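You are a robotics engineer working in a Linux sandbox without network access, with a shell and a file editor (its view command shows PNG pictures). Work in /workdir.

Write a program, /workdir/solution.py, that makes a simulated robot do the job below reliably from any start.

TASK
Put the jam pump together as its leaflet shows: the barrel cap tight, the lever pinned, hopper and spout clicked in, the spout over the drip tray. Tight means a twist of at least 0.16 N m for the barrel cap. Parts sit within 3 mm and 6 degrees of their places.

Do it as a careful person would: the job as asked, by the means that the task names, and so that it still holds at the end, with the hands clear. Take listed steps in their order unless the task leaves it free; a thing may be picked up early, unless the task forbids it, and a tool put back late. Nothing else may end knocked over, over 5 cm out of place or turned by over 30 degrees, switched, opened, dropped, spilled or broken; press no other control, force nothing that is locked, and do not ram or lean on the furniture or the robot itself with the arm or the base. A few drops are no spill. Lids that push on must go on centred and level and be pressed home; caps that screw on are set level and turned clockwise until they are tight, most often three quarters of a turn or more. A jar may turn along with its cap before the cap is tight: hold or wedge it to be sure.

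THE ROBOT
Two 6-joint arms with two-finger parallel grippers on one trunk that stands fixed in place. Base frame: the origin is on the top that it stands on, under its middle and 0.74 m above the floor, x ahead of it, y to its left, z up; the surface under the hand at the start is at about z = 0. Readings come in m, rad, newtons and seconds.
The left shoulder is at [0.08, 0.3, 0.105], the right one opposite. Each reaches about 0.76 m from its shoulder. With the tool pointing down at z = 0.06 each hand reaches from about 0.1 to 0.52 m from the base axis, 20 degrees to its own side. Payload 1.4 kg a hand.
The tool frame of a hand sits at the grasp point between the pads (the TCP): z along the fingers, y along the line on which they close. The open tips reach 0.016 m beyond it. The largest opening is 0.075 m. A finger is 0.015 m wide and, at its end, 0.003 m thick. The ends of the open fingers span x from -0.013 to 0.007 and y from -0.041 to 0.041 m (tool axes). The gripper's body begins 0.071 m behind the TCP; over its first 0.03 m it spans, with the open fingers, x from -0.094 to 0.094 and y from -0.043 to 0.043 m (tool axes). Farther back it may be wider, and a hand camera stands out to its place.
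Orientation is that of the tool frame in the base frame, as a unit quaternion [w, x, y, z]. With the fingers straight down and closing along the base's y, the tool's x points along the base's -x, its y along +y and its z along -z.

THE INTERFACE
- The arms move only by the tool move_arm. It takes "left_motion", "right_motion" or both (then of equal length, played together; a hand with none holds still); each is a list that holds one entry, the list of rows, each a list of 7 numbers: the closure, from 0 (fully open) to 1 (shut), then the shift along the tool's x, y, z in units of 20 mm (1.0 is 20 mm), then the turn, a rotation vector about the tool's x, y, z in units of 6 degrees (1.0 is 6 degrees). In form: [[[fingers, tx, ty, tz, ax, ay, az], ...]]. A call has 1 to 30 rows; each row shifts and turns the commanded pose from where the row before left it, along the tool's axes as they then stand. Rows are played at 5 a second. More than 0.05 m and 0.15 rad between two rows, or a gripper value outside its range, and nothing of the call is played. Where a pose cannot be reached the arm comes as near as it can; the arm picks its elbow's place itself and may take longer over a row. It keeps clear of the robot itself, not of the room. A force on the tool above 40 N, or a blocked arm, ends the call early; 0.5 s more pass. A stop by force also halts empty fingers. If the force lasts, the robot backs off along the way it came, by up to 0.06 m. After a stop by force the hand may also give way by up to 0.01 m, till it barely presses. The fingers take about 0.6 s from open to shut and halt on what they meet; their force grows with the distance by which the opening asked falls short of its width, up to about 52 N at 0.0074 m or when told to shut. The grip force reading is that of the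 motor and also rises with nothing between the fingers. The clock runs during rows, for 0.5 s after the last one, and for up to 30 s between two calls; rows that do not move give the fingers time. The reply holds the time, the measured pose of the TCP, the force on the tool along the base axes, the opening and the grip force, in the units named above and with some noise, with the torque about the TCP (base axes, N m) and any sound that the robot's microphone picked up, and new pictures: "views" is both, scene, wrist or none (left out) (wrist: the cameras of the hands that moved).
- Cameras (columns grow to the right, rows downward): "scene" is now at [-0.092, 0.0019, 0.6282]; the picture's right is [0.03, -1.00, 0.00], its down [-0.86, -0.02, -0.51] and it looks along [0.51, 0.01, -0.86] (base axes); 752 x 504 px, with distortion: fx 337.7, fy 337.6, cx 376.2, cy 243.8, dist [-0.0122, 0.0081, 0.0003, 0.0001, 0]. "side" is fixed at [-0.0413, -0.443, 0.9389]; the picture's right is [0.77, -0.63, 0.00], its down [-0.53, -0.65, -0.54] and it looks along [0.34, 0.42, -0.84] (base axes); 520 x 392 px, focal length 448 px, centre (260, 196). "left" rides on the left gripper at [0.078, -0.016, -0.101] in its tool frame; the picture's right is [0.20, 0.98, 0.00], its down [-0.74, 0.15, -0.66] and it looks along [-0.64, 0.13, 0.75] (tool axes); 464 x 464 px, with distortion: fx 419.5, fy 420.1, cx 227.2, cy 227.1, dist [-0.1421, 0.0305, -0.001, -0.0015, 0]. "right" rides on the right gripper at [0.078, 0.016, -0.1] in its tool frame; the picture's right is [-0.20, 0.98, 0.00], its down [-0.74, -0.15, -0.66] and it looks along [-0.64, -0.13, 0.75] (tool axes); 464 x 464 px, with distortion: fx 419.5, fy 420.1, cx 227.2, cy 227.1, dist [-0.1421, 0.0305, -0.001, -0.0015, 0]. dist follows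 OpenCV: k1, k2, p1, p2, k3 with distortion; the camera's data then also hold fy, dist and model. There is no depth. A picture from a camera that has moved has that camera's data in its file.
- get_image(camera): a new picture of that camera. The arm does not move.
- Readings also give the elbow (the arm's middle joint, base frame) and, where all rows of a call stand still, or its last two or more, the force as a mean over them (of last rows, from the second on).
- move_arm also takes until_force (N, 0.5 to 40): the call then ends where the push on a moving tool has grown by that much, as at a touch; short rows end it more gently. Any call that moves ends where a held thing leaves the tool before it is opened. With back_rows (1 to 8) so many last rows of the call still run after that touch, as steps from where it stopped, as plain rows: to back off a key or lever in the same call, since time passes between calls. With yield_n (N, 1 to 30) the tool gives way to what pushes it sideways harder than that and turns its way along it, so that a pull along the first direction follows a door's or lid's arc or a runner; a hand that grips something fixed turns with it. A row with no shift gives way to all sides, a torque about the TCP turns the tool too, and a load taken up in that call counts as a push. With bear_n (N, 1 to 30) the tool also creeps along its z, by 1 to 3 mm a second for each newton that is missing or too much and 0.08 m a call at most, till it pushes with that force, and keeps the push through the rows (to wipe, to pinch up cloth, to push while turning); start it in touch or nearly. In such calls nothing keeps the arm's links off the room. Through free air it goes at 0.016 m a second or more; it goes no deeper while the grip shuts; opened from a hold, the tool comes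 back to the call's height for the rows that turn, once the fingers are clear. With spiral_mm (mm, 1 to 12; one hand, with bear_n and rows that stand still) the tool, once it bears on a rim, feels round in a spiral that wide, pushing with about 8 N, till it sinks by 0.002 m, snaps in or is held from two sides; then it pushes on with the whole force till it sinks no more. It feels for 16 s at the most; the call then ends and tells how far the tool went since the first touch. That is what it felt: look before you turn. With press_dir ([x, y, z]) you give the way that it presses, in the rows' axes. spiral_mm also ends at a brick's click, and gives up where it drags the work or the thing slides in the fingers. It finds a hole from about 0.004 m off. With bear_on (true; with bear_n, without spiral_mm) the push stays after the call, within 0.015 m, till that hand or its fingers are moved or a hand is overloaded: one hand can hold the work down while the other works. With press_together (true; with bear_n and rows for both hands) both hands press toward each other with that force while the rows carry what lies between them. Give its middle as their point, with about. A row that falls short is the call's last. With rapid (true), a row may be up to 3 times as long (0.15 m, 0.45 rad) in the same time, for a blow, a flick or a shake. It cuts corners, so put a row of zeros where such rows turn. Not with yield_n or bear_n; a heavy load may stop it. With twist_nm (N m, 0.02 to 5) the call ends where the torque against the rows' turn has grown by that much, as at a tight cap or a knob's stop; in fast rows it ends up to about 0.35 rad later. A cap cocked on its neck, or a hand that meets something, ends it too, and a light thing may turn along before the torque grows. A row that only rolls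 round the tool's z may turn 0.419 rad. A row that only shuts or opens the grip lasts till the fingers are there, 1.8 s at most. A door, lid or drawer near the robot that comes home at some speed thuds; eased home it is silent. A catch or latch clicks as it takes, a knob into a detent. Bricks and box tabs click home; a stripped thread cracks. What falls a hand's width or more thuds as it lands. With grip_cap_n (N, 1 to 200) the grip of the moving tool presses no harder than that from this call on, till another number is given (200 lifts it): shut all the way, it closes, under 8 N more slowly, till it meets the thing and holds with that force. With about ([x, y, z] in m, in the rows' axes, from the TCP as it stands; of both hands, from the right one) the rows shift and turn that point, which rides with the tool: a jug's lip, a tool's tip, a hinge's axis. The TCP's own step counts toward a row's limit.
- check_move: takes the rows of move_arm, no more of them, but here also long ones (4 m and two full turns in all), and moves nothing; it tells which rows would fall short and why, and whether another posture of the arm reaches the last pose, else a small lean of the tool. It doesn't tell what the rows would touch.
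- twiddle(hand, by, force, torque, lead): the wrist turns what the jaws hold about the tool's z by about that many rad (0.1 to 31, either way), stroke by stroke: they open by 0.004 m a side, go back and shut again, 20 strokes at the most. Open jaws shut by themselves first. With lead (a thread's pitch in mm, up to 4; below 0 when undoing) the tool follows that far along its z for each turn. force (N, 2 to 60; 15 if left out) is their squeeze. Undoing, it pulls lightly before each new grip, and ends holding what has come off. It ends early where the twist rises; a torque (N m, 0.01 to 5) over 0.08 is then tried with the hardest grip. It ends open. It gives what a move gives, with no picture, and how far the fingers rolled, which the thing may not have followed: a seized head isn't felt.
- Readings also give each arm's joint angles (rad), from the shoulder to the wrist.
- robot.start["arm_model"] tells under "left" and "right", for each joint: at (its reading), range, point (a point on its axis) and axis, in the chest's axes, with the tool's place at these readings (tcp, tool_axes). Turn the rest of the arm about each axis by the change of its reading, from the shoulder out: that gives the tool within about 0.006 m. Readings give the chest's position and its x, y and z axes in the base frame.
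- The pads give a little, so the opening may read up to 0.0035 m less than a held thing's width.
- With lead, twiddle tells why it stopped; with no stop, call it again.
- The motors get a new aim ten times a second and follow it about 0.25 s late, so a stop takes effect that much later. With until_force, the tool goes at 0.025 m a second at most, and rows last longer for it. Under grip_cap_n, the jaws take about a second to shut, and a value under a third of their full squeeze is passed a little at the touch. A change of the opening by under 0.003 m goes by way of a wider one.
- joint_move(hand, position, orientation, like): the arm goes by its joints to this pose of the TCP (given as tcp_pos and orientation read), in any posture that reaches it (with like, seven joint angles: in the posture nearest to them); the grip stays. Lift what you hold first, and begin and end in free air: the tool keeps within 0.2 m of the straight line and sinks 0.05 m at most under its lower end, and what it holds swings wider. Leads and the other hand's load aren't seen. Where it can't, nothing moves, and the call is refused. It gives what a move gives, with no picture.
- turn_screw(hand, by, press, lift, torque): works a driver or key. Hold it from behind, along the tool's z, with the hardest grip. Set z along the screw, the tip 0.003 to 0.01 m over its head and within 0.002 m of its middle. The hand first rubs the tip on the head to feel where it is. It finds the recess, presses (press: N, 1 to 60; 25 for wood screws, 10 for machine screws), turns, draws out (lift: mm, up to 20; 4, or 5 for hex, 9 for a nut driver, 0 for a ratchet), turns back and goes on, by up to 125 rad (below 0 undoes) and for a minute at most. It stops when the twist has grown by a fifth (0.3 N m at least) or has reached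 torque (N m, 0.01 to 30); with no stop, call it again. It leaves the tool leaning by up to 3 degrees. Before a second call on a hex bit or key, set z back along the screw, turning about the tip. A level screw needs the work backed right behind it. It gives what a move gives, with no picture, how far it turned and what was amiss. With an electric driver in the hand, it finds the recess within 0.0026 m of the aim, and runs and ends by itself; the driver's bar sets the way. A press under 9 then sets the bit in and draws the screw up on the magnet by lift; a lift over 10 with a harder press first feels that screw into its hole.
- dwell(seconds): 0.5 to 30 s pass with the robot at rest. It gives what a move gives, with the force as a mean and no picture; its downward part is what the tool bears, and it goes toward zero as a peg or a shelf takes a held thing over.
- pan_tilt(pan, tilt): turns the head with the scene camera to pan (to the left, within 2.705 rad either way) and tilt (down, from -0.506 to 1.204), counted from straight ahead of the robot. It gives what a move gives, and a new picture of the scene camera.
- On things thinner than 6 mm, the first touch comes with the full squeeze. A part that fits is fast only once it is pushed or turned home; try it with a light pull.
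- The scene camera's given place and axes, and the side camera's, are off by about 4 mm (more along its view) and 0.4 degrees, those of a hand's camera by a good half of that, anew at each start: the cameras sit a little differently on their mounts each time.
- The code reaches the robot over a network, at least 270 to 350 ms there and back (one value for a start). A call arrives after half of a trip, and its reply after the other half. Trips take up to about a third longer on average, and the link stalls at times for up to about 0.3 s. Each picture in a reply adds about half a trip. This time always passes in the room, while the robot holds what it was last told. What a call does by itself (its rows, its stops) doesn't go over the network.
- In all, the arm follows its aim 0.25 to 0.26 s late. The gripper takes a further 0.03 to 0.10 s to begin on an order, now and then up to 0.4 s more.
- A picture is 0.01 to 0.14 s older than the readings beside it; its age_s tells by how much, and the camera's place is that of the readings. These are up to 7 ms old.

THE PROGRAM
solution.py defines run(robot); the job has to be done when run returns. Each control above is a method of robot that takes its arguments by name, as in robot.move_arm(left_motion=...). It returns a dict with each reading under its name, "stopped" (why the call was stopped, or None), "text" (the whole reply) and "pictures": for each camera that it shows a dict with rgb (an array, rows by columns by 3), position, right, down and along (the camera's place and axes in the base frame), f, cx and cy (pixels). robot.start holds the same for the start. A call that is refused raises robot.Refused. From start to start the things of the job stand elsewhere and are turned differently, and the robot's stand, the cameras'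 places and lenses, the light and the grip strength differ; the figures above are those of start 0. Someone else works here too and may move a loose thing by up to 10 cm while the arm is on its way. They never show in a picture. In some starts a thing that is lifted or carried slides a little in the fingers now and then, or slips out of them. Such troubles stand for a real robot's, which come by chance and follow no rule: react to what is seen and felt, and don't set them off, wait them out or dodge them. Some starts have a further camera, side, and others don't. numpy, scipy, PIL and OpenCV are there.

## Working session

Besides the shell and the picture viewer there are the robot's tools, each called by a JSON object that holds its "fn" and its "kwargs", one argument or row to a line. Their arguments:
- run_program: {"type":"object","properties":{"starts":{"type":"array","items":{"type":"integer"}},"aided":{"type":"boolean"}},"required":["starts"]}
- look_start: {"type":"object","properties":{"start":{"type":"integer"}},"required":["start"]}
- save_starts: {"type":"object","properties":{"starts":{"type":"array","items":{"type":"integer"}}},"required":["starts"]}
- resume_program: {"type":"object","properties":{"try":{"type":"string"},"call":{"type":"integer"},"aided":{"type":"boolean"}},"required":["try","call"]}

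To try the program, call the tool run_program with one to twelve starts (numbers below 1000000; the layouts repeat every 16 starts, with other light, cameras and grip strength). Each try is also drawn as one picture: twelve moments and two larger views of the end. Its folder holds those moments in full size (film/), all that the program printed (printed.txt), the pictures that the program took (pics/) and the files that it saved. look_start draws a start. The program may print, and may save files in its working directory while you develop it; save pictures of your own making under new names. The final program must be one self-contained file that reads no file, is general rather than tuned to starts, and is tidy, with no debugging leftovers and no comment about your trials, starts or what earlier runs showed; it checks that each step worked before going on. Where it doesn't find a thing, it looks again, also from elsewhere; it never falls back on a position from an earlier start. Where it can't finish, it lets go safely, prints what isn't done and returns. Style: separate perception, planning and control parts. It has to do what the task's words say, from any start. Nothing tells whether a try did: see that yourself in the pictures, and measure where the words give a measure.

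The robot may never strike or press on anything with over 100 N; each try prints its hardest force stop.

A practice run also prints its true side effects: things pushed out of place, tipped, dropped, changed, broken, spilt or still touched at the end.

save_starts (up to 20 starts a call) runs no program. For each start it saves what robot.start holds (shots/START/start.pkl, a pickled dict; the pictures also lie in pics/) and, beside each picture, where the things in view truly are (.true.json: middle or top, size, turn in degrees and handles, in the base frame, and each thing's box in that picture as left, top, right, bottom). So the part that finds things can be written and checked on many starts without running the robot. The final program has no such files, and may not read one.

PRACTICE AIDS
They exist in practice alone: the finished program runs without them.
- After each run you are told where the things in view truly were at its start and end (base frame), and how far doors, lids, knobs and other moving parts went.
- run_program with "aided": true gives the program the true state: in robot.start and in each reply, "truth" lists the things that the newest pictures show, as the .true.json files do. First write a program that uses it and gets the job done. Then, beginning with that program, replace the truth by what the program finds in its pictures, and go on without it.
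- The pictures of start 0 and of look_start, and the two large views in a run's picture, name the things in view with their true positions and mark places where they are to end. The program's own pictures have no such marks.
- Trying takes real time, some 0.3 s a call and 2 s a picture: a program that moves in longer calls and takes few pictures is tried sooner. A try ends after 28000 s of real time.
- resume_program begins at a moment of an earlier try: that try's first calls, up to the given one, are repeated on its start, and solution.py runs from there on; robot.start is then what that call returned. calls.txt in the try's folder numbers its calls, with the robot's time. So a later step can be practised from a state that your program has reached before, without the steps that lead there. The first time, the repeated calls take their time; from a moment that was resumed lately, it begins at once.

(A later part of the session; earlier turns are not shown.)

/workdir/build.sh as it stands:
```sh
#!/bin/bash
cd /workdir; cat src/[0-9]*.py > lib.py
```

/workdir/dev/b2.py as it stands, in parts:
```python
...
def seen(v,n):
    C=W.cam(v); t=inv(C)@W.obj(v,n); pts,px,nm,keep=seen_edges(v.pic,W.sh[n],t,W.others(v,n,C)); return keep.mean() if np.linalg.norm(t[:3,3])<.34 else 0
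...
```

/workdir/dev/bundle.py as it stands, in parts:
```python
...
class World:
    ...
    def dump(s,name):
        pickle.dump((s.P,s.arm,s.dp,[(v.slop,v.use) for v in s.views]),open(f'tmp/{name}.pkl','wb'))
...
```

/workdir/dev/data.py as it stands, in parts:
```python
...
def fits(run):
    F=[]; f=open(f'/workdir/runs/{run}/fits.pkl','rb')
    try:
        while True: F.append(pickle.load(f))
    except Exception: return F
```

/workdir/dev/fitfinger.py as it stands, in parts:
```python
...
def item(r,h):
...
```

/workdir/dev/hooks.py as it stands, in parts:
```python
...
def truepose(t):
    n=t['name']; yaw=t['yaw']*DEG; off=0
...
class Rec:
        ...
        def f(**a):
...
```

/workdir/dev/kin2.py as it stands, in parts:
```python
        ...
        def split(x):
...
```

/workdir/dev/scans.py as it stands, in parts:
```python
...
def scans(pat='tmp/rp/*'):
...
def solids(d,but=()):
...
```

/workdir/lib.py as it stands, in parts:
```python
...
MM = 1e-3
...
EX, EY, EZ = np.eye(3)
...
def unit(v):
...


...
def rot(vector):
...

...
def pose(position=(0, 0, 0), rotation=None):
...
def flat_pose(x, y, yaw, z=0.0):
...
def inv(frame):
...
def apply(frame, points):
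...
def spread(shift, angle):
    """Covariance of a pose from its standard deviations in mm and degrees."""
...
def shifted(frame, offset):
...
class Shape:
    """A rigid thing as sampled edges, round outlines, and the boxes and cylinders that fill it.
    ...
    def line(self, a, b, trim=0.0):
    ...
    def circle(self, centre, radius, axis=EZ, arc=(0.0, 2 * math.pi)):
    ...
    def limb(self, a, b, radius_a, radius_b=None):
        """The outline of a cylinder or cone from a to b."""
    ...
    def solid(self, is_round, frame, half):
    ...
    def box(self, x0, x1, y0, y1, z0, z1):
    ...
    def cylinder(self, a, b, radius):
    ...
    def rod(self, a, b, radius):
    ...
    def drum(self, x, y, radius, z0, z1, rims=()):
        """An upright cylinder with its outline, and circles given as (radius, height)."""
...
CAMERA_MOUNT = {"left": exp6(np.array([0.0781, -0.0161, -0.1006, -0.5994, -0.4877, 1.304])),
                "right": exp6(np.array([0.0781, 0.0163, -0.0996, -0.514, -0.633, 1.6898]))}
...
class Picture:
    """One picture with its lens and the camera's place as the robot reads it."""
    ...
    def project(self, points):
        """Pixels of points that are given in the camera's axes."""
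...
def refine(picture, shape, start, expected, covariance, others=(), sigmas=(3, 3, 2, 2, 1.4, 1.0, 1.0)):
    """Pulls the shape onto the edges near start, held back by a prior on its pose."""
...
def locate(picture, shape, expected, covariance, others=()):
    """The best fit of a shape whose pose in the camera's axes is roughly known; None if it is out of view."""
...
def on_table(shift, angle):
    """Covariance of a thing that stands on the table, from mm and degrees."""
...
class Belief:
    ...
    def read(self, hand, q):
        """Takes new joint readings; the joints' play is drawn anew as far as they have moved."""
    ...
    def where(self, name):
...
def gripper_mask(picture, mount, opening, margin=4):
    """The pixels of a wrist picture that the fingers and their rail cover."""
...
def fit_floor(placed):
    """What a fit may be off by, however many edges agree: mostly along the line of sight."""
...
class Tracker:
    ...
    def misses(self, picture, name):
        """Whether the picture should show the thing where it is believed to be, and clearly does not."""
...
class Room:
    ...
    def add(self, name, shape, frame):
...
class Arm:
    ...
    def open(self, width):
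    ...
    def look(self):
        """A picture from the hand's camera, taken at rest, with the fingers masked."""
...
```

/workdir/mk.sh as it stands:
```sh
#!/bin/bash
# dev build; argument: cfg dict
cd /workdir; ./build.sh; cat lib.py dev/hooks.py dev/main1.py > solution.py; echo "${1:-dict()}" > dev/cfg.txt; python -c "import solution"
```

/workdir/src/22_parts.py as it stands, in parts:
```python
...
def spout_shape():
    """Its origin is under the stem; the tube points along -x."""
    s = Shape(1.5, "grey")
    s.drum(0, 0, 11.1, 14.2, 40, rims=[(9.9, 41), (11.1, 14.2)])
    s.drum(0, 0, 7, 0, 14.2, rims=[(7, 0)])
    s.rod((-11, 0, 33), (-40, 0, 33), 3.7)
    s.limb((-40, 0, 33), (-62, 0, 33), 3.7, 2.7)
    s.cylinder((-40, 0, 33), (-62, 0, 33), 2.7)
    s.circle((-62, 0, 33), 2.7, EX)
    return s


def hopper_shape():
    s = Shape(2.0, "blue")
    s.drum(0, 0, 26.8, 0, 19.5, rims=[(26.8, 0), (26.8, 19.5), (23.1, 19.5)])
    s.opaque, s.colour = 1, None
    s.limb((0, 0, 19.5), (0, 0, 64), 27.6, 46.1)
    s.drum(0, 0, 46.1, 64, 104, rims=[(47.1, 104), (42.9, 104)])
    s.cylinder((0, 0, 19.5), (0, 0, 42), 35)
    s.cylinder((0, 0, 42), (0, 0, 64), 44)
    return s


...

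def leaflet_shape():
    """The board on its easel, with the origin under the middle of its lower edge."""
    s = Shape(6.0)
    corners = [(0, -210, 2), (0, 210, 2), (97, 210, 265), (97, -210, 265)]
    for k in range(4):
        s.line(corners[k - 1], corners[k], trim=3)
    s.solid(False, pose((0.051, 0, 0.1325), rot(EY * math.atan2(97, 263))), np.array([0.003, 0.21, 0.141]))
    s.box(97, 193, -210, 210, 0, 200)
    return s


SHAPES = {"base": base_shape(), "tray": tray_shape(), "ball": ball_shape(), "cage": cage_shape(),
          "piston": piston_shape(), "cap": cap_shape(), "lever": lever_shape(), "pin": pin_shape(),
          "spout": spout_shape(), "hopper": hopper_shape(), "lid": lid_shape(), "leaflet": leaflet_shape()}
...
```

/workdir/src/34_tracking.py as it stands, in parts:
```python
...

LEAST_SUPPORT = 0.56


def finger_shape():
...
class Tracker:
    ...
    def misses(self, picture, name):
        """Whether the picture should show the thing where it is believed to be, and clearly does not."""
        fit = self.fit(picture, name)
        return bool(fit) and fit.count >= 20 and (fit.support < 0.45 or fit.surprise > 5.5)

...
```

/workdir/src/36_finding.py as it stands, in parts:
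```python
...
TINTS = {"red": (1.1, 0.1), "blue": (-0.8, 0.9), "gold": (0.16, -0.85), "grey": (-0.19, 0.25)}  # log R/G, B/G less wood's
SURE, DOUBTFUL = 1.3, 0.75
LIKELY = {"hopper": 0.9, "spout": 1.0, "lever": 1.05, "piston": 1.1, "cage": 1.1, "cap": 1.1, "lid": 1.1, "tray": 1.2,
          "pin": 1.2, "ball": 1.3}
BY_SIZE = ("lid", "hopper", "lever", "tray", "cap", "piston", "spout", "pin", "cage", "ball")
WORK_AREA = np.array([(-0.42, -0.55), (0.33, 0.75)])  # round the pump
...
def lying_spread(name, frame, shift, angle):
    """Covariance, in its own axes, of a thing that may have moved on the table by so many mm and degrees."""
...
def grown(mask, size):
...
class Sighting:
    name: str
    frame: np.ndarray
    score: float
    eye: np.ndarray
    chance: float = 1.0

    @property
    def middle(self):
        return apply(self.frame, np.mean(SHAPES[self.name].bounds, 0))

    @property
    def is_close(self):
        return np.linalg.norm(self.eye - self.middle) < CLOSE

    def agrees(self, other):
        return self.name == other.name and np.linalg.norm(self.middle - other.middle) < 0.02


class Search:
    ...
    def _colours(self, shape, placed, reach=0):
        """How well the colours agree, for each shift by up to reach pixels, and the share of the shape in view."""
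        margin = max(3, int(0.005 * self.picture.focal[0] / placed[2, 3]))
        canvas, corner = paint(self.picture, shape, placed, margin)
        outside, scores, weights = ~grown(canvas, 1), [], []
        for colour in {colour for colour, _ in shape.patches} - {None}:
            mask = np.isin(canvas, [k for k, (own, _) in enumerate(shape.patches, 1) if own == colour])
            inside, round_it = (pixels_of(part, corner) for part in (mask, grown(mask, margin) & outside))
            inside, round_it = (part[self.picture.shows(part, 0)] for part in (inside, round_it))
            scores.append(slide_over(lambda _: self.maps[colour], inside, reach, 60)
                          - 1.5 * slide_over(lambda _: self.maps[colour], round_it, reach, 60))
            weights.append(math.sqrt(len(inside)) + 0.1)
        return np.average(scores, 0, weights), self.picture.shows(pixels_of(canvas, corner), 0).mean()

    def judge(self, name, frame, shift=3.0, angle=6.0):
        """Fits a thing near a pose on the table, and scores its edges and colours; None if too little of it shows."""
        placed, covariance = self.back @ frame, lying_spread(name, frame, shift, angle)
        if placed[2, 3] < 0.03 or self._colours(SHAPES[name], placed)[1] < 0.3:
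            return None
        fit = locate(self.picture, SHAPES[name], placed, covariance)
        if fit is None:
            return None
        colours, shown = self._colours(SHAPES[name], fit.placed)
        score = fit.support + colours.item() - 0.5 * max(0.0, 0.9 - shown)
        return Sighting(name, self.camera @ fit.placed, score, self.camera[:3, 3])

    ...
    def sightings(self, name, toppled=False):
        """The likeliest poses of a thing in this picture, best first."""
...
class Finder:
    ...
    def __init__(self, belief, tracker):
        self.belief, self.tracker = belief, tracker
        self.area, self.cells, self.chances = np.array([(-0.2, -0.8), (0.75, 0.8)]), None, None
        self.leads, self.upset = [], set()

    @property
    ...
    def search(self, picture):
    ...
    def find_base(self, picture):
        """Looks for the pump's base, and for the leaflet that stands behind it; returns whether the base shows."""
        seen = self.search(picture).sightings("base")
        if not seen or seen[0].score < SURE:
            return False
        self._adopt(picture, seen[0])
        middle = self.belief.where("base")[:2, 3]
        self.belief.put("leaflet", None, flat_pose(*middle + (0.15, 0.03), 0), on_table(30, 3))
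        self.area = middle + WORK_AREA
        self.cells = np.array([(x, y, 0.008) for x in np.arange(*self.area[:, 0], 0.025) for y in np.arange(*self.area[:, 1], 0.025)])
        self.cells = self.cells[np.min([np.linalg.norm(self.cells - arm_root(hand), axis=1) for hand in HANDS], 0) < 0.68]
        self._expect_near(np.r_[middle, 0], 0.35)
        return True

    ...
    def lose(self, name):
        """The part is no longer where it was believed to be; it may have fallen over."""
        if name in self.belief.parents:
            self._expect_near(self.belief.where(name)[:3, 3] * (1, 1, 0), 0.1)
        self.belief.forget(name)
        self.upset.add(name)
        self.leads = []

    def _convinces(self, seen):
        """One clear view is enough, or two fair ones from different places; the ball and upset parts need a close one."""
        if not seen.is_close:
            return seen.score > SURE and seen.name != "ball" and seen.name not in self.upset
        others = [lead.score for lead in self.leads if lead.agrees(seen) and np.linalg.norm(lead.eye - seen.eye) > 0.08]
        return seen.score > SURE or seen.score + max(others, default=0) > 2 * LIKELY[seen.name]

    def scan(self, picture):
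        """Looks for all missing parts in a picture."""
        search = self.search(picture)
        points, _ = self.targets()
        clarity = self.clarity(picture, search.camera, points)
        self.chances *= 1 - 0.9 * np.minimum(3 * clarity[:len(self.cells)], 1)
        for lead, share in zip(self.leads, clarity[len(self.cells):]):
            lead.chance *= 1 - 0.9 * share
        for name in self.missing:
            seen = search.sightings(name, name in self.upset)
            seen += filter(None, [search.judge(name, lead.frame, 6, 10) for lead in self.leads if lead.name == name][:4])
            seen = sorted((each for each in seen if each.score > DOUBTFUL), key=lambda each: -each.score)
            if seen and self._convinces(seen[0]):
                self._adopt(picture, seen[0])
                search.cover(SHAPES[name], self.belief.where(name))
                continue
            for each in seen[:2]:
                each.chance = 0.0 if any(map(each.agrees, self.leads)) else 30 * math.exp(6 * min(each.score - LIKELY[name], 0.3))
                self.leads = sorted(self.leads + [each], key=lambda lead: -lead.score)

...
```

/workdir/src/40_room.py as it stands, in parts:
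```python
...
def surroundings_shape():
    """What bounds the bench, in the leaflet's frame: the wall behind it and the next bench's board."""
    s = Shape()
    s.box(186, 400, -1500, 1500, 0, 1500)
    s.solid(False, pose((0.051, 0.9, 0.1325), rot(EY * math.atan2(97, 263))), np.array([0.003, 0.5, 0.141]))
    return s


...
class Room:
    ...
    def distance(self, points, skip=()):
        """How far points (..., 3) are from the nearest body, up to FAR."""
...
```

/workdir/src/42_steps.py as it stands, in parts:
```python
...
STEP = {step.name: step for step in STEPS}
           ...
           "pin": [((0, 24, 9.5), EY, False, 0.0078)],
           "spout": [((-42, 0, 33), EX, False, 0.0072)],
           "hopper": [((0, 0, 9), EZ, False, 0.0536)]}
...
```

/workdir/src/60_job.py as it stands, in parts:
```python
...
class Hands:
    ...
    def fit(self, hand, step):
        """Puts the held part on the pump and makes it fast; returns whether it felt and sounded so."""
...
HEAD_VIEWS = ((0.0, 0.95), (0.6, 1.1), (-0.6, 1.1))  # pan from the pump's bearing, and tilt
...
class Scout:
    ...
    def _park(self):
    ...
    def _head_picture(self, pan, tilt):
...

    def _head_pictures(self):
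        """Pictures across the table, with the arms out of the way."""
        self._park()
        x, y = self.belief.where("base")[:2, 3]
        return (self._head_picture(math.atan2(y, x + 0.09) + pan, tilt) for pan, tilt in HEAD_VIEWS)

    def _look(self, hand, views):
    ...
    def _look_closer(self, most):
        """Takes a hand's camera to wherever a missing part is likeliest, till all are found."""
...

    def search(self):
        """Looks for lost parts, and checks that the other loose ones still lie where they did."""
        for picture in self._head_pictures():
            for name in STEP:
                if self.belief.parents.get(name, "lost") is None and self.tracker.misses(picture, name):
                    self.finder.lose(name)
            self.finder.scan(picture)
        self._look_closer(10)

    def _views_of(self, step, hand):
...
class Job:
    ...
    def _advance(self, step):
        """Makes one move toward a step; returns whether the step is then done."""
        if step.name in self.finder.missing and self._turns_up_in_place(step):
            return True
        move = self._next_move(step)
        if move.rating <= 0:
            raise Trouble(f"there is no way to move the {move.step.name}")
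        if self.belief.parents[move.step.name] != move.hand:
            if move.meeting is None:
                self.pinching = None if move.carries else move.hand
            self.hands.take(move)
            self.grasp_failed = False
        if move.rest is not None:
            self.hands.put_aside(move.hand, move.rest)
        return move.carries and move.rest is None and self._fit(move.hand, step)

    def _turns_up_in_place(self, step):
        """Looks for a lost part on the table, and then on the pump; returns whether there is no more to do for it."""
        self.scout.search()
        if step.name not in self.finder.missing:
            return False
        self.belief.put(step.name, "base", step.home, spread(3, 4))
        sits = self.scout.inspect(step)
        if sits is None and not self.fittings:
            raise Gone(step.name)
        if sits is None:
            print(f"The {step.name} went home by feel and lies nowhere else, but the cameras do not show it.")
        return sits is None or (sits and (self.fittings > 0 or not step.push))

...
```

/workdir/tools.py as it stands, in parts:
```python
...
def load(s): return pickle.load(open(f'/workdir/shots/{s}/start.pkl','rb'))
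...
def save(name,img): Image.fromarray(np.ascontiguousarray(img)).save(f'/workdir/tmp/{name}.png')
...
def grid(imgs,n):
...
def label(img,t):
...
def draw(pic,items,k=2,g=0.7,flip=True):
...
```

```bash
cd /workdir; python - <<'E'
import re
p='src/22_parts.py'; s=open(p).read()
old=s[s.index('def leaflet_shape'):s.index('SHAPES = {')]
new='''def add_board(s, right, left):
    """A board that leans back on its easel, with its lower edge along y."""
    s.solid(False, pose(np.array([75, (right + left) / 2, 132.5]) * MM, rot(EY * math.atan2(146, 263))),
            np.array([3, (left - right) / 2, 151]) * MM)
    s.box(146, 193, right, left, 0, 255)
    s.box(75, 146, right, left, 0, 130)


def leaflet_shape():
    """Its origin is under the middle of the board's lower edge."""
    s = Shape(6.0)
    corners = [(0, -210, 2), (0, 210, 2), (146, 210, 265), (146, -210, 265)]
    for k in range(4):
        s.line(corners[k - 1], corners[k], trim=3)
    add_board(s, -210, 210)
    return s


'''
s=s.replace(old,new); open(p,'w').write(s)
p='src/40_room.py'; s=open(p).read()
s=s.replace("    s.solid(False, pose((0.051, 0.9, 0.1325), rot(EY * math.atan2(97, 263))), np.array([0.003, 0.5, 0.141]))\n","    add_board(s, 400, 1400)\n"); open(p,'w').write(s)
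p='src/36_finding.py'; s=open(p).read()
s=s.replace("flat_pose(*middle + (0.15, 0.03), 0), on_table(30, 3))","flat_pose(*middle + (0.155, 0.03), 0), on_table(40, 3))"); open(p,'w').write(s)
E
./build.sh; cat > dev/t_score.py <<'E'
"support/colour of true and false sightings in the dumped scans -> tmp/score_<k>.pkl"
from dev.scans import *
k=int(sys.argv[1]); out=[]
def parts(S,name,frame):
    placed=S.back@frame; f=locate(S.picture,SHAPES[name],placed,lying_spread(name,frame,0.5,1))
    if f is None: return None
    c,sh=S._colours(SHAPES[name],f.placed); return f.support,c.item(),sh,f.count
for d in list(scans())[k::2]:
    T={n:truepose(t) for n,t in d['truth'].items() if n in SHAPES}
    off=(d['things']['base'][:3,3]-T['base'][:3,3])*(1,1,0)
    d['things']['leaflet']=shifted(T['leaflet'],off)
    for name in BY_SIZE:
        S=search(d,(name,))
        for s in S.sightings(name)[:3]:
            true=name in T and np.linalg.norm(s.middle-d['truth'][name]['centre'])<0.02
            p=parts(S,name,s.frame)
            if p: out.append((d['tag'],name,true,s.is_close,s.score,*p,min(sh.distance(apply(inv(F)@s.frame,SHAPES[name].cloud)).min() for sh,F in solids(d,(name,)))*1000))
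pickle.dump(out,open(f'/workdir/tmp/score_{k}.pkl','wb'))
E
time (python -m dev.t_score 0 & python -m dev.t_score 1; wait)
```

```text
real	2m12.531s
user	4m12.581s
sys	0m1.499s
```

```bash
cd /workdir; cat > dev/t_score2.py <<'E'
import pickle,numpy as np
R=[r for k in(0,1) for r in pickle.load(open(f'/workdir/tmp/score_{k}.pkl','rb'))]
for name in ("lid", "hopper", "lever", "tray", "cap", "piston", "spout", "pin", "cage", "ball"):
    for close in (False,True):
        best={}
        for r in R:
            if r[1]==name and r[3]==close and r[4]>best.get((r[0],r[2]),[0]*5)[4]: best[r[0],r[2]]=r
        f=lambda r:'%d(%d+%d s%d n%d%s)'%(r[4]*100,r[5]*100,r[6]*100,r[7]*10,r[8],' X%d'%r[9] if r[9]<-1 else '')
        t=sorted((r for r in best.values() if r[2]),key=lambda r:r[4]); n=sorted((r for r in best.values() if not r[2]),key=lambda r:-r[4])
        print(name,'close' if close else 'far','T%d:'%len(t),' '.join(map(f,t[:5 if close else 2])),'med %.2f'%np.median([r[4] for r in t] or [0]),'| F:',' '.join(map(f,n[:3])))
E
python dev/t_score2.py
```

```text
lid far T8: 164(81+92 s6 n204) 180(82+97 s10 n342) med 1.82 | F: 54(40+14 s10 n342) 52(38+13 s10 n346) 50(42+7 s10 n340)
lid close T5: 163(82+88 s7 n239) 164(82+94 s6 n239) 171(79+94 s8 n272) 174(81+94 s10 n347) 177(78+98 s9 n296) med 1.72 | F: 
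hopper far T6: 108(75+35 s8 n504) 113(74+41 s8 n492) med 1.20 | F: 85(36+60 s5 n372) 78(33+43 s9 n582) 59(21+34 s10 n589)
hopper close T2: 79(80+0 s9 n375) 95(60+61 s3 n314) med 0.88 | F: 
lever far T4: 127(83+70 s3 n114) 128(85+43 s10 n279) med 1.29 | F: 122(82+65 s3 n108 X-17) 97(71+27 s10 n278) 96(71+27 s10 n287)
lever close T4: 97(67+58 s3 n125) 103(72+52 s4 n133) 117(76+44 s8 n242) 124(76+52 s9 n275) med 1.10 | F: 108(73+56 s5 n130) 97(62+52 s6 n200) 95(50+72 s3 n93 X-10)
tray far T7: 113(63+39 s8 n246) 122(85+38 s10 n342) med 1.41 | F: 113(51+63 s10 n342) 108(59+49 s7 n210) 108(53+53 s10 n344)
tray close T7: 76(59+34 s5 n71) 87(68+50 s4 n141) 113(69+52 s6 n212) 120(70+46 s10 n344) 124(78+68 s9 n292) med 1.20 | F: 115(55+60 s8 n278) 114(49+74 s6 n278) 112(41+67 s9 n291)
cap far T7: 148(92+83 s3 n79) 160(90+94 s4 n87) med 1.75 | F: 83(40+42 s10 n192) 79(52+52 s4 n79) 74(55+18 s10 n202)
cap close T6: 159(95+63 s9 n92) 162(82+94 s6 n109) 163(67+95 s10 n200) 170(84+83 s8 n151) 172(91+81 s10 n169) med 1.67 | F: 51(40+30 s5 n102) 49(37+27 s5 n122) 37(17+14 s10 n199)
piston far T10: 134(77+60 s10 n328) 136(77+62 s10 n328) med 1.47 | F: 103(62+41 s8 n290) 88(57+43 s6 n236) 87(47+43 s10 n328)
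piston close T7: 118(65+53 s7 n278) 137(69+64 s10 n324) 145(77+83 s5 n171) 145(78+93 s3 n130) 152(71+87 s7 n256) med 1.46 | F: 109(38+71 s10 n322) 109(47+76 s6 n174) 106(48+61 s9 n189)
spout far T5: 105(72+36 s10 n192) 122(67+55 s10 n193) med 1.24 | F: 127(69+57 s7 n150) 110(72+37 s9 n182) 108(61+48 s10 n187)
spout close T7: 87(56+30 s10 n193) 93(50+44 s10 n187) 94(60+39 s8 n139) 97(52+57 s6 n129) 111(71+52 s5 n96) med 0.98 | F: 110(69+47 s7 n125) 94(51+59 s5 n62) 83(51+43 s8 n145)
pin far T9: 44(69+-1 s5 n114) 151(80+69 s10 n166) med 1.59 | F: 134(84+49 s9 n166) 128(81+45 s10 n185) 126(78+46 s10 n168)
pin close T5: 138(68+73 s10 n191) 140(78+91 s3 n62) 147(74+73 s10 n186) 149(70+78 s10 n195) 151(79+72 s10 n187) med 1.48 | F: 118(65+50 s10 n176) 115(60+54 s10 n195) 111(71+69 s2 n31 X-2)
cage far T10: 166(77+88 s10 n221) 167(82+86 s10 n210) med 1.75 | F: 78(47+29 s10 n208) 77(42+32 s10 n210) 71(45+25 s10 n210)
cage close T4: 143(85+86 s3 n86) 174(84+90 s10 n218) 178(86+92 s10 n218) 183(91+92 s10 n208) med 1.77 | F: 30(47+-15 s10 n184) 16(36+-19 s10 n220)
ball far T6: 159(84+74 s10 n32) 175(98+93 s5 n16) med 1.86 | F: 127(75+52 s10 n32) 99(57+46 s10 n32) 91(58+36 s10 n32)
ball close T4: 149(75+74 s10 n32) 157(73+83 s10 n32) 158(92+65 s10 n32) 161(77+83 s10 n32) med 1.58 | F: 149(75+78 s7 n16) 145(85+85 s4 n12 X-1) 138(76+69 s7 n18)
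```

```bash
cd /workdir; python - <<'E'
from dev.scans import *
R=[r for k in(0,1) for r in pickle.load(open(f'/workdir/tmp/score_{k}.pkl','rb'))]
want=sorted({(r[1],r[0]) for r in R if not r[2] and r[4]>{'ball':1.3,'spout':1.09,'tray':1.13,'lever':1.0,'pin':1.3}.get(r[1],9)})
D={d['tag']:d for d in scans()}; ims=[]
for name,tag in want:
    d=D[tag]; T={n:truepose(t) for n,t in d['truth'].items() if n in SHAPES}; d['things']['leaflet']=shifted(T['leaflet'],(d['things']['base'][:3,3]-T['base'][:3,3])*(1,1,0))
    S=search(d,(name,)); s=next(s for s in S.sightings(name) if name not in T or np.linalg.norm(s.middle-d['truth'][name]['centre'])>0.02)
    k=1 if s.is_close else 2
    im=draw(d['p'],[(SHAPES[name],S.back@s.frame,(),(0,255,0))],k=k,flip=False); c=(d['p'].project(apply(S.back,s.middle))*k).astype(int)
    im=np.pad(im,((90,90),(90,90),(0,0)))[c[1]:c[1]+180,c[0]:c[0]+180]; ims.append(label(np.ascontiguousarray(im),name[:3]+tag+' %d'%(s.score*100)))
save('a',grid(ims,6))
E
```

```text
(no output)
```

View /workdir/tmp/a.png

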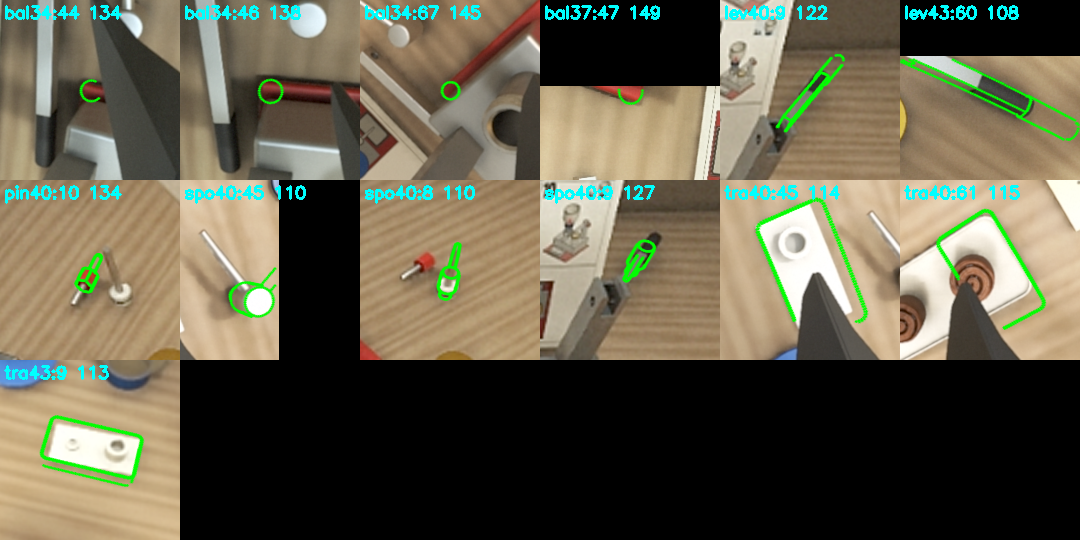

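```bash
cd /workdir; python - <<'E'
from dev.scans import *
ims=[]
for run,calls in (('014_start0',None),('014_start1',None),('014_start12',None),('014_start10',None)):
    try: R={n:r for n,k,a,r in read(run)}; F=[f for f in fits(run) if f[2]=='spout' and f[4] is not None and f[1]!='scene camera' and f[4][2,3]<0.2]
    except Exception as e: print(run,e); continue
    print(run,[f[0] for f in F])
    for f in F[::max(1,len(F)//3)][:3]:
        p=Picture(R[f[0]]['pictures'][f[1].split()[0]]); k=1.6
        im=draw(p,[(SHAPES['spout'],f[4],(),(0,255,0))],k=k,flip=False); c=(p.project(apply(f[4],(-.02,0,.025)))*k).astype(int)
        ims.append(label(np.ascontiguousarray(np.pad(im,((190,190),(170,170),(0,0)))[c[1]:c[1]+380,c[0]:c[0]+340]),run[-2:]+':%d'%f[0]))
save('a',grid(ims[:8],4))
E
```

```text
014_start0 [396, 398, 403]
014_start1 [379, 382, 386, 390, 394, 415]
014_start12 []
014_start10 [452, 455, 459, 461, 465, 486]
```

View /workdir/tmp/a.png

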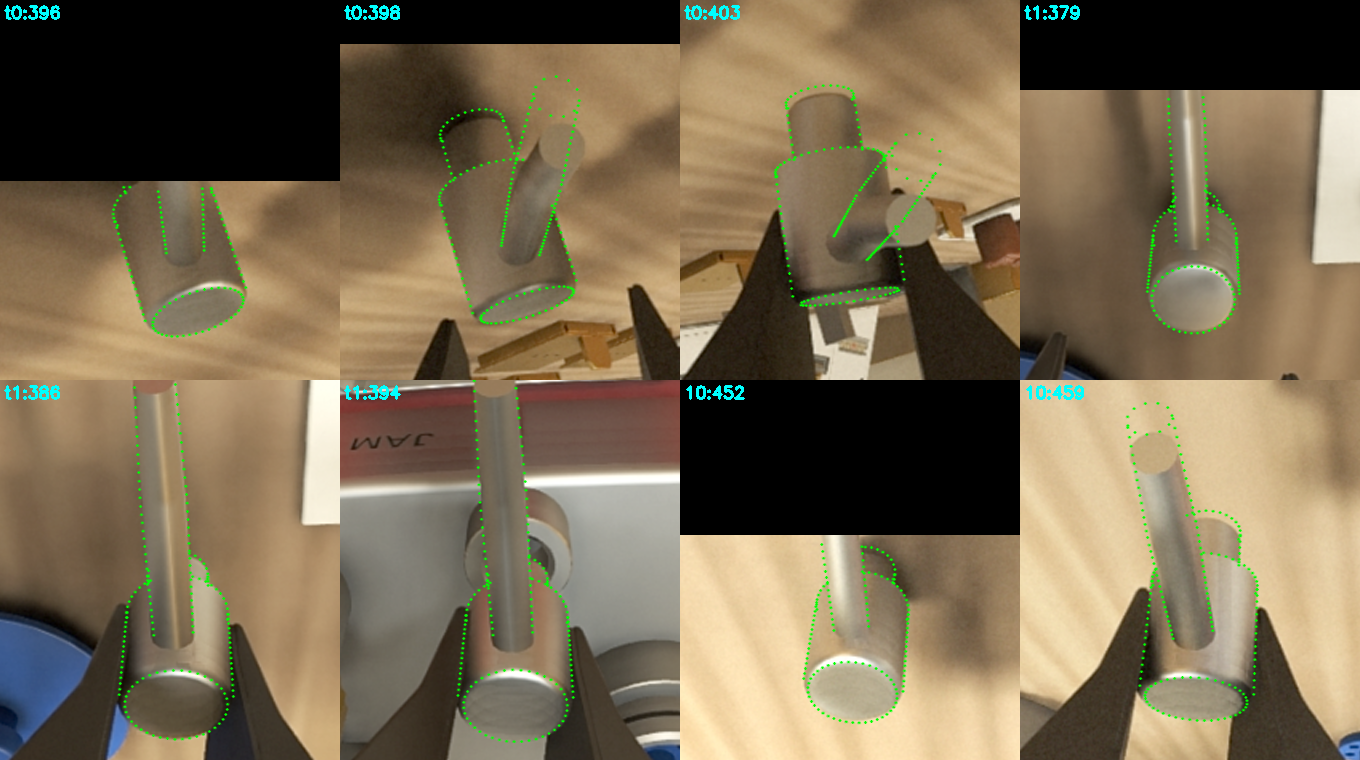

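```bash
cd /workdir; cat > dev/fitspout.py <<'E'
from dev.scans import *
V=[]
for run in ('014_start0','014_start1','014_start10','017_start34','017_start37','017_start40','017_start43'):
    R={n:r for n,k,a,r in read(run)}
    for f in fits(run):
        if f[2]=='spout' and f[4] is not None and f[1]!='scene camera' and f[4][2,3]<0.36 and f[5] and f[0] not in(415,486):
            h=f[1].split()[0]; p=Picture(R[f[0]]['pictures'][h]); p.blocked=gripper_mask(p,CAMERA_MOUNT[h],R[f[0]][h+'_width'],10); V.append([p,f[4],run[-2:],f[0]])
print(len(V))
def shape(P):
    s=Shape(1.5,'grey')
    s.drum(0,0,P['R'],P['z0'],P['z1']-1,rims=[(P['rt'],P['z1']),(P['R'],P['z0'])]); s.drum(0,0,P['r'],0,P['z0'],rims=[(P['r'],0)])
    a,m,b=(-11,0,P['za']),(P['xm'],0,P['zm']),(P['xb'],0,P['zb'])
    s.limb(a,m,P['ra'],P['rm']); s.cylinder(a,m,min(P['ra'],P['rm'])); s.limb(m,b,P['rm'],P['rb']); s.cylinder(m,b,P['rb']); s.circle(b,P['rb'],unit(np.subtract(b,m)))
    return s
P=dict(R=11.1,z0=14.2,z1=41,rt=9.9,r=7,za=33,xm=-40,zm=33.5,xb=-62,zb=35,ra=3.7,rm=3.7,rb=2.7)
def ev(P,keep=False):
    s=shape(P); t=[]
    for v in V:
        f=refine(v[0],s,v[1],v[1],spread(2,3),sigmas=(3,2,1.4,1) if keep else (2,1.4)); t.append(f.support)
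        if keep: v[1]=f.placed
    return np.mean(t),t
for step in (1,1,.5,.5,.25):
    print(np.array(ev(P,True)[1])*100); best=ev(P)[0]
    for k in P:
        if k in('z1',): continue
        for sg in (1,-1):
            while True:
                Q=dict(P); Q[k]+=sg*step*(6 if k=='xm' else .4 if k[0] in 'rR' else 1); e=ev(Q)[0]
                if e>best+1e-4: P,best=Q,e
                else: break
    print(round(best,3),{k:round(v,2) for k,v in P.items()})
E
time python -m dev.fitspout
```

```text
19
[72.3 72.1 70.1 74.  75.2 70.7 72.9 68.9 72.5 68.5 77.8 73.5 65.5 54.4 67.3 54.3 53.8 61.  71.5]
0.754 {'R': 11.1, 'z0': 14.2, 'z1': 41, 'rt': 9.9, 'r': 7, 'za': 32, 'xm': -40, 'zm': 33.5, 'xb': -62, 'zb': 36, 'ra': 3.7, 'rm': 3.7, 'rb': 2.7}
[76.9 73.8 72.4 78.6 74.3 71.  74.4 68.8 73.1 70.8 78.1 75.7 66.8 56.3 69.5 54.3 53.8 65.6 72.1]
0.761 {'R': 11.5, 'z0': 14.2, 'z1': 41, 'rt': 9.9, 'r': 7, 'za': 32, 'xm': -40, 'zm': 33.5, 'xb': -62, 'zb': 37, 'ra': 3.7, 'rm': 3.7, 'rb': 2.7}
[75.4 75.3 72.  77.4 73.9 71.6 76.  68.  74.3 67.9 75.8 78.2 72.8 64.  73.5 54.6 52.6 65.3 71.7]
0.773 {'R': 11.5, 'z0': 14.2, 'z1': 41, 'rt': 9.9, 'r': 7, 'za': 32, 'xm': -37.0, 'zm': 33.5, 'xb': -62, 'zb': 37, 'ra': 3.9, 'rm': 3.7, 'rb': 2.9}
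[77.6 76.5 73.5 77.8 73.3 72.7 79.5 69.7 73.7 71.4 75.  77.9 76.4 69.  78.9 54.1 52.5 62.3 73.1]
0.781 {'R': 11.5, 'z0': 13.7, 'z1': 41, 'rt': 9.9, 'r': 7.4, 'za': 32.5, 'xm': -37.0, 'zm': 33.5, 'xb': -62.5, 'zb': 37, 'ra': 3.9, 'rm': 3.7, 'rb': 2.9}
[73.6 74.3 71.9 78.  74.7 72.9 78.3 71.3 77.2 74.5 76.2 79.3 78.9 71.3 81.1 53.9 52.3 62.9 84.4]
0.782 {'R': 11.5, 'z0': 13.45, 'z1': 41, 'rt': 9.9, 'r': 7.4, 'za': 32.5, 'xm': -37.0, 'zm': 33.25, 'xb': -62.5, 'zb': 36.75, 'ra': 3.9, 'rm': 3.7, 'rb': 2.9}
real	0m12.893s
user	0m12.742s
sys	0m0.140s
```

```bash
cd /workdir; python - <<'E'
def sub(p,a,b):
    s=open(p).read(); assert s.count(a)==1,(p,a,s.count(a)); open(p,'w').write(s.replace(a,b))
p='src/22_parts.py'; s=open(p).read()
old=s[s.index('    s.drum(0, 0, 11.1, 14.2'):s.index('def hopper_shape')]
sub(p,old,'''    s.drum(0, 0, 11.4, 13.7, 40, rims=[(9.9, 41), (11.4, 13.7)])
    s.drum(0, 0, 7.2, 0, 13.7, rims=[(7.2, 0)])
    root, bend, tip = (-11, 0, 32.5), (-37, 0, 33.3), (-62.3, 0, 36.8)
    s.rod(root, bend, 3.8)
    s.limb(bend, tip, 3.7, 2.9)
    s.cylinder(bend, tip, 2.9)
    s.circle(tip, 2.9, unit(np.subtract(tip, bend)))
    return s


''')
sub('src/42_steps.py','((-42, 0, 33), EX','((-42, 0, 34), EX')
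p='src/36_finding.py'
sub(p,'''SURE, DOUBTFUL = 1.3, 0.75
LIKELY = {"hopper": 0.9, "spout": 1.0, "lever": 1.05, "piston": 1.1, "cage": 1.1, "cap": 1.1, "lid": 1.1, "tray": 1.2,
          "pin": 1.2, "ball": 1.3}
''','''LIKELY = {"hopper": 1.0, "spout": 1.1, "cage": 1.15, "cap": 1.15, "lid": 1.15, "base": 1.15, "lever": 1.15, "piston": 1.15,
          "tray": 1.15, "pin": 1.25, "ball": 1.3}  # the score from which a sighting is as likely true as false
SURE, DOUBTFUL = 0.15, -0.35                       # and how far above that it is sure, or worth a second look
''')
sub(p,'''    chance: float = 1.0

''','''    chance: float = 1.0

    @property
    def lead(self):
        return self.score - LIKELY[self.name]

''')
s=open(p).read().replace('def lead(self):','def merit(self):'); open(p,'w').write(s)
sub(p,"outside, scores, weights = ~grown(canvas, 1), [], []","outside, scores, weights = ~grown(canvas, 1), [np.full((2 * reach + 1,) * 2, 0.4)], [0.5]")
sub(p,"weights.append(math.sqrt(len(inside)) + 0.1)","weights.append(math.sqrt(len(inside)))")
sub(p,"score = fit.support + colours.item() - 0.5 * max(0.0, 0.9 - shown)","score = 1.4 * fit.support + 0.6 * colours.item() - 0.9 * max(0.0, 0.92 - shown)")
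sub(p,"if not seen or seen[0].score < SURE:","if not seen or seen[0].merit < SURE:")
sub(p,'''return seen.score > SURE and seen.name != "ball" and seen.name not in self.upset
        others = [lead.score for lead in self.leads if lead.agrees(seen) and np.linalg.norm(lead.eye - seen.eye) > 0.08]
        return seen.score > SURE or seen.score + max(others, default=0) > 2 * LIKELY[seen.name]''','''return seen.merit > SURE and seen.name != "ball" and seen.name not in self.upset
        others = [lead.merit for lead in self.leads if lead.agrees(seen) and np.linalg.norm(lead.eye - seen.eye) > 0.05]
        return seen.merit > SURE or any(seen.merit + other > 0 for other in others)''')
sub(p,"if each.score > DOUBTFUL)","if each.merit > DOUBTFUL)")
sub(p,'''                each.chance = 0.0 if any(map(each.agrees, self.leads)) else 30 * math.exp(6 * min(each.score - LIKELY[name], 0.3))
''','''                repeats = sum(lead.is_close for lead in self.leads if lead.agrees(each))
                each.chance = 30 * math.exp(6 * min(each.merit, 0.3)) * 0.15 ** repeats
''')
sub(p,"        self.leads, self.upset = [], set()\n","        self.leads, self.upset, self.has_new_loss = [], set(), False\n")
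sub(p,"        self.upset.add(name)\n        self.leads = []\n","        self.upset.add(name)\n        self.leads, self.has_new_loss = [], True\n")
sub(p,'''    def _convinces(self''','''    def check(self, picture):
        """Loses each loose part that the picture does not show where it lay."""
        for name in BY_SIZE:
            if self.belief.parents.get(name, "lost") is None and self.tracker.misses(picture, name):
                self.lose(name)

    def _convinces(self''')
p='src/60_job.py'
sub(p,'''    def _head_pictures(self):
        """Pictures across the table, with the arms out of the way."""
        self._park()
        x, y = self.belief.where("base")[:2, 3]
        return (self._head_picture(math.atan2(y, x + 0.09) + pan, tilt) for pan, tilt in HEAD_VIEWS)
''','''    def _head_pictures(self):
        """Pictures across the table, the first of them round the pump."""
        x, y = self.belief.where("base")[:2, 3]
        return (self._head_picture(math.atan2(y, x + 0.09) + pan, tilt) for pan, tilt in HEAD_VIEWS)
''')
sub(p,'''    def search(self):
        """Looks for lost parts, and checks that the other loose ones still lie where they did."""
        for picture in self._head_pictures():
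            for name in STEP:
                if self.belief.parents.get(name, "lost") is None and self.tracker.misses(picture, name):
                    self.finder.lose(name)
            self.finder.scan(picture)
        self._look_closer(10)
''','''    def glance(self):
        """Checks that the loose parts still lie where they did."""
        self.finder.check(next(self._head_pictures()))

    def search(self):
        """Looks for the missing parts, first with the head and then from close by."""
        self._park()
        for picture in self._head_pictures():
            self.finder.check(picture)
            self.finder.scan(picture)
        self._look_closer(10)
        self.finder.has_new_loss = False
''')
sub(p,'''        if step.name in self.finder.missing and self._turns_up_in_place(step):
            return True
''','''        self.scout.glance()
        if self.finder.has_new_loss or step.name in self.finder.missing:
            self.scout.search()
        if step.name in self.finder.missing and self._turns_up_in_place(step):
            return True
''')
sub(p,'''        """Looks for a lost part on the table, and then on the pump; returns whether there is no more to do for it."""
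        self.scout.search()
        if step.name not in self.finder.missing:
            return False
''','''        """Looks on the pump for a part that is not on the table; returns whether there is no more to do for it."""
''')
E
./build.sh; (python -m dev.t_score 0 & python -m dev.t_score 1; wait); python dev/t_score2.py | cut -c1-230
```

```text
lid far T8: 149(81+92 s6 n204) 173(82+96 s10 n342) med 1.77 | F: 66(50+-11 s10 n341) 64(42+8 s10 n340) 64(40+13 s10 n342)
lid close T5: 148(82+94 s6 n239) 153(82+87 s7 n239) 161(79+94 s8 n272) 169(78+98 s9 n296) 169(81+93 s10 n347) med 1.61 | F: 
hopper far T6: 116(74+51 s7 n448) 121(74+41 s8 n492) med 1.29 | F: 73(33+43 s9 n582) 59(31+40 s8 n442) 57(36+59 s5 n372)
hopper close T2: 71(60+60 s3 n314) 135(80+40 s9 n375) med 1.04 | F: 
lever far T4: 108(83+69 s3 n114) 145(85+43 s10 n279) med 1.45 | F: 114(71+27 s10 n278) 114(71+28 s10 n287) 105(82+65 s3 n108 X-17)
lever close T4: 80(67+58 s3 n125) 90(72+52 s4 n133) 126(76+44 s8 n242) 135(76+52 s9 n275) med 1.09 | F: 99(73+56 s5 n130) 94(54+28 s9 n269) 86(56+9 s10 n288)
tray far T7: 113(63+39 s8 n246) 139(81+42 s10 n344) med 1.43 | F: 117(64+15 s9 n344) 113(65+36 s10 n344) 106(53+53 s10 n344)
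tray close T7: 70(59+34 s5 n71) 75(68+50 s4 n141) 107(69+52 s6 n212) 114(65+82 s6 n201) 128(70+46 s10 n344) med 1.14 | F: 111(55+60 s8 n278) 100(41+67 s9 n291) 99(42+69 s10 n344)
cap far T7: 126(92+82 s3 n79) 135(90+92 s4 n87) med 1.74 | F: 89(55+19 s10 n202) 84(53+15 s10 n202) 82(40+42 s10 n192)
cap close T6: 145(82+93 s6 n109) 151(67+94 s10 n200) 166(84+82 s8 n151) 168(89+91 s7 n167) 171(95+63 s9 n92) med 1.67 | F: 43(31+0 s10 n196) 40(40+30 s5 n102) 36(17+14 s10 n199)
piston far T10: 142(77+59 s10 n328) 142(77+61 s10 n328) med 1.55 | F: 108(62+41 s8 n290) 89(47+43 s10 n328) 88(48+36 s10 n325)
piston close T7: 111(65+53 s7 n278) 116(78+92 s3 n130) 128(77+82 s5 n171) 137(69+63 s10 n324) 138(71+86 s7 n256) med 1.37 | F: 102(48+60 s9 n189) 96(38+71 s10 n322) 88(47+76 s6 n174)
spout far T5: 123(67+47 s10 n196) 127(75+36 s10 n194) med 1.30 | F: 124(69+58 s8 n154) 124(72+40 s9 n180) 115(67+34 s10 n190)
spout close T8: 62(60+31 s5 n95) 77(54+21 s6 n134) 95(67+57 s6 n107) 99(48+51 s10 n187) 102(57+53 s8 n138) med 1.01 | F: 101(68+41 s6 n113) 83(53+4 s10 n197) 82(44+33 s9 n160)
pin far T9: 55(69+0 s5 n114) 154(80+68 s10 n166) med 1.64 | F: 148(84+49 s9 n166) 142(81+45 s10 n185) 138(78+46 s10 n168)
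pin close T5: 110(78+90 s3 n62) 137(68+73 s10 n191) 145(70+78 s10 n195) 147(74+72 s10 n186) 153(79+72 s10 n187) med 1.45 | F: 123(65+50 s10 n176) 117(60+54 s10 n195) 112(58+50 s10 n194)
cage far T10: 161(77+87 s10 n221) 165(82+85 s10 n210) med 1.72 | F: 84(47+29 s10 n208) 80(42+32 s10 n210) 79(45+25 s10 n210)
cage close T4: 118(85+85 s3 n86) 172(84+89 s10 n218) 175(86+91 s10 n218) 182(91+91 s10 n208) med 1.74 | F: 56(47+-14 s10 n184) 39(36+-18 s10 n220)
ball far T6: 155(98+88 s5 n16) 162(84+73 s10 n32) med 1.87 | F: 136(75+51 s10 n32) 105(57+46 s10 n32) 100(58+36 s10 n32)
ball close T4: 150(75+73 s10 n32) 152(73+82 s10 n32) 157(77+82 s10 n32) 168(92+64 s10 n32) med 1.55 | F: 140(75+77 s7 n16) 132(76+68 s7 n18) 128(67+61 s8 n16)
```

```bash
cd /workdir; python - <<'E'
from dev.scans import *
res={}
rng=np.random.default_rng(0)
for d in scans():
    if d['cam']!='scene camera': continue
    T={n:truepose(t) for n,t in d['truth'].items() if n in SHAPES}; off=(d['things']['base'][:3,3]-T['base'][:3,3])*(1,1,0); back=inv(d['camera'])
    for n in BY_SIZE:
        if n not in T: continue
        others=[(SHAPES[m],back@shifted(F,off),MM) for m,F in T.items() if m!=n]
        for moved in (0,1,1):
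            a=rng.uniform(0,6.28); F=shifted(T[n],off+moved*0.06*np.array([np.cos(a),np.sin(a),0]))
            f=locate(d['p'],SHAPES[n],back@F,spread(2.5,0.5)+fit_floor(back@F),others)
            if f and f.count>=20: res.setdefault((n,moved),[]).append(f.support*100)
for n in BY_SIZE: print(n,'there',np.sort(res[n,0])[:5].round(),'gone',np.percentile(res[n,1],[25,50,75,90]).round())
E
```

```text
lid there [83. 83. 85. 86. 86.] gone [26. 32. 38. 41.]
hopper there [72. 73. 74. 76. 76.] gone [28. 32. 34. 38.]
lever there [76. 84. 85. 85. 86.] gone [45. 54. 62. 73.]
tray there [82. 83. 84. 86. 88.] gone [33. 40. 51. 54.]
cap there [86. 86. 87. 88. 88.] gone [35. 38. 40. 44.]
piston there [74. 78. 78. 78. 81.] gone [25. 30. 36. 47.]
spout there [44. 46. 50. 61. 65.] gone [25. 31. 39. 46.]
pin there [77. 78. 81. 82. 84.] gone [39. 47. 53. 55.]
cage there [78. 83. 83. 84. 84.] gone [21. 25. 30. 42.]
ball there [67. 68. 71. 85. 85.] gone [36. 42. 53. 65.]
```

```bash
cd /workdir; cat > dev/ed.py <<'E'
def sub(p,a,b):
    p='/workdir/src/'+p if not p.startswith(('/','dev')) else p
    s=open(p).read(); assert s.count(a)==1,(p,a,s.count(a)); open(p,'w').write(s.replace(a,b))
def between(p,a,b,new):
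    p='/workdir/src/'+p; s=open(p).read(); i=s.index(a); j=s.index(b,i); open(p,'w').write(s[:i]+new+s[j:])
E
python - <<'E'
from dev.ed import *
p='36_finding.py'
between(p,'LIKELY = {','BY_SIZE','''# The score at which a sighting is as likely true as false, from afar and from close by, and how far above that it is
# sure, or worth a second look.
LIKELY = {"base": (1.15, 1.15), "lid": (1.2, 1.1), "hopper": (1.0, 0.95), "lever": (1.25, 1.1), "tray": (1.22, 1.13),
          "cap": (1.2, 1.1), "piston": (1.2, 1.1), "spout": (1.25, 0.95), "pin": (1.3, 1.25), "cage": (1.2, 1.1),
          "ball": (1.55, 1.3)}
SURE, DOUBTFUL = 0.15, -0.35
''')
sub(p,'return self.score - LIKELY[self.name]','return self.score - LIKELY[self.name][int(self.is_close)]')
sub(p,'seen.merit > SURE and seen.name != "ball" and seen.name not in self.upset','seen.merit > SURE and seen.name not in self.upset')
sub(p,'the ball and upset parts need a close one','an upset part needs a close one')
p='34_tracking.py'
sub(p,'LEAST_SUPPORT = 0.56\n','LEAST_SUPPORT = 0.56\nFAINT = {"spout": 0.12}  # so much less is asked of a part that mirrors the table\n')
sub(p,'''        if fit is None or fit.count < (10 if name == "ball" else least_points) or fit.support < least_support \\
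                or fit.surprise > 5.5:''','''        if fit is None or fit.count < (10 if name == "ball" else least_points) or fit.surprise > 5.5 \\
                or fit.support < least_support - FAINT.get(name, 0):''')
sub(p,'(fit.support < 0.45 or fit.surprise > 5.5)','(fit.support < 0.53 - FAINT.get(name, 0) or fit.surprise > 5.5)')
E
./mk.sh "dict()"
```

```text
(no output)
```

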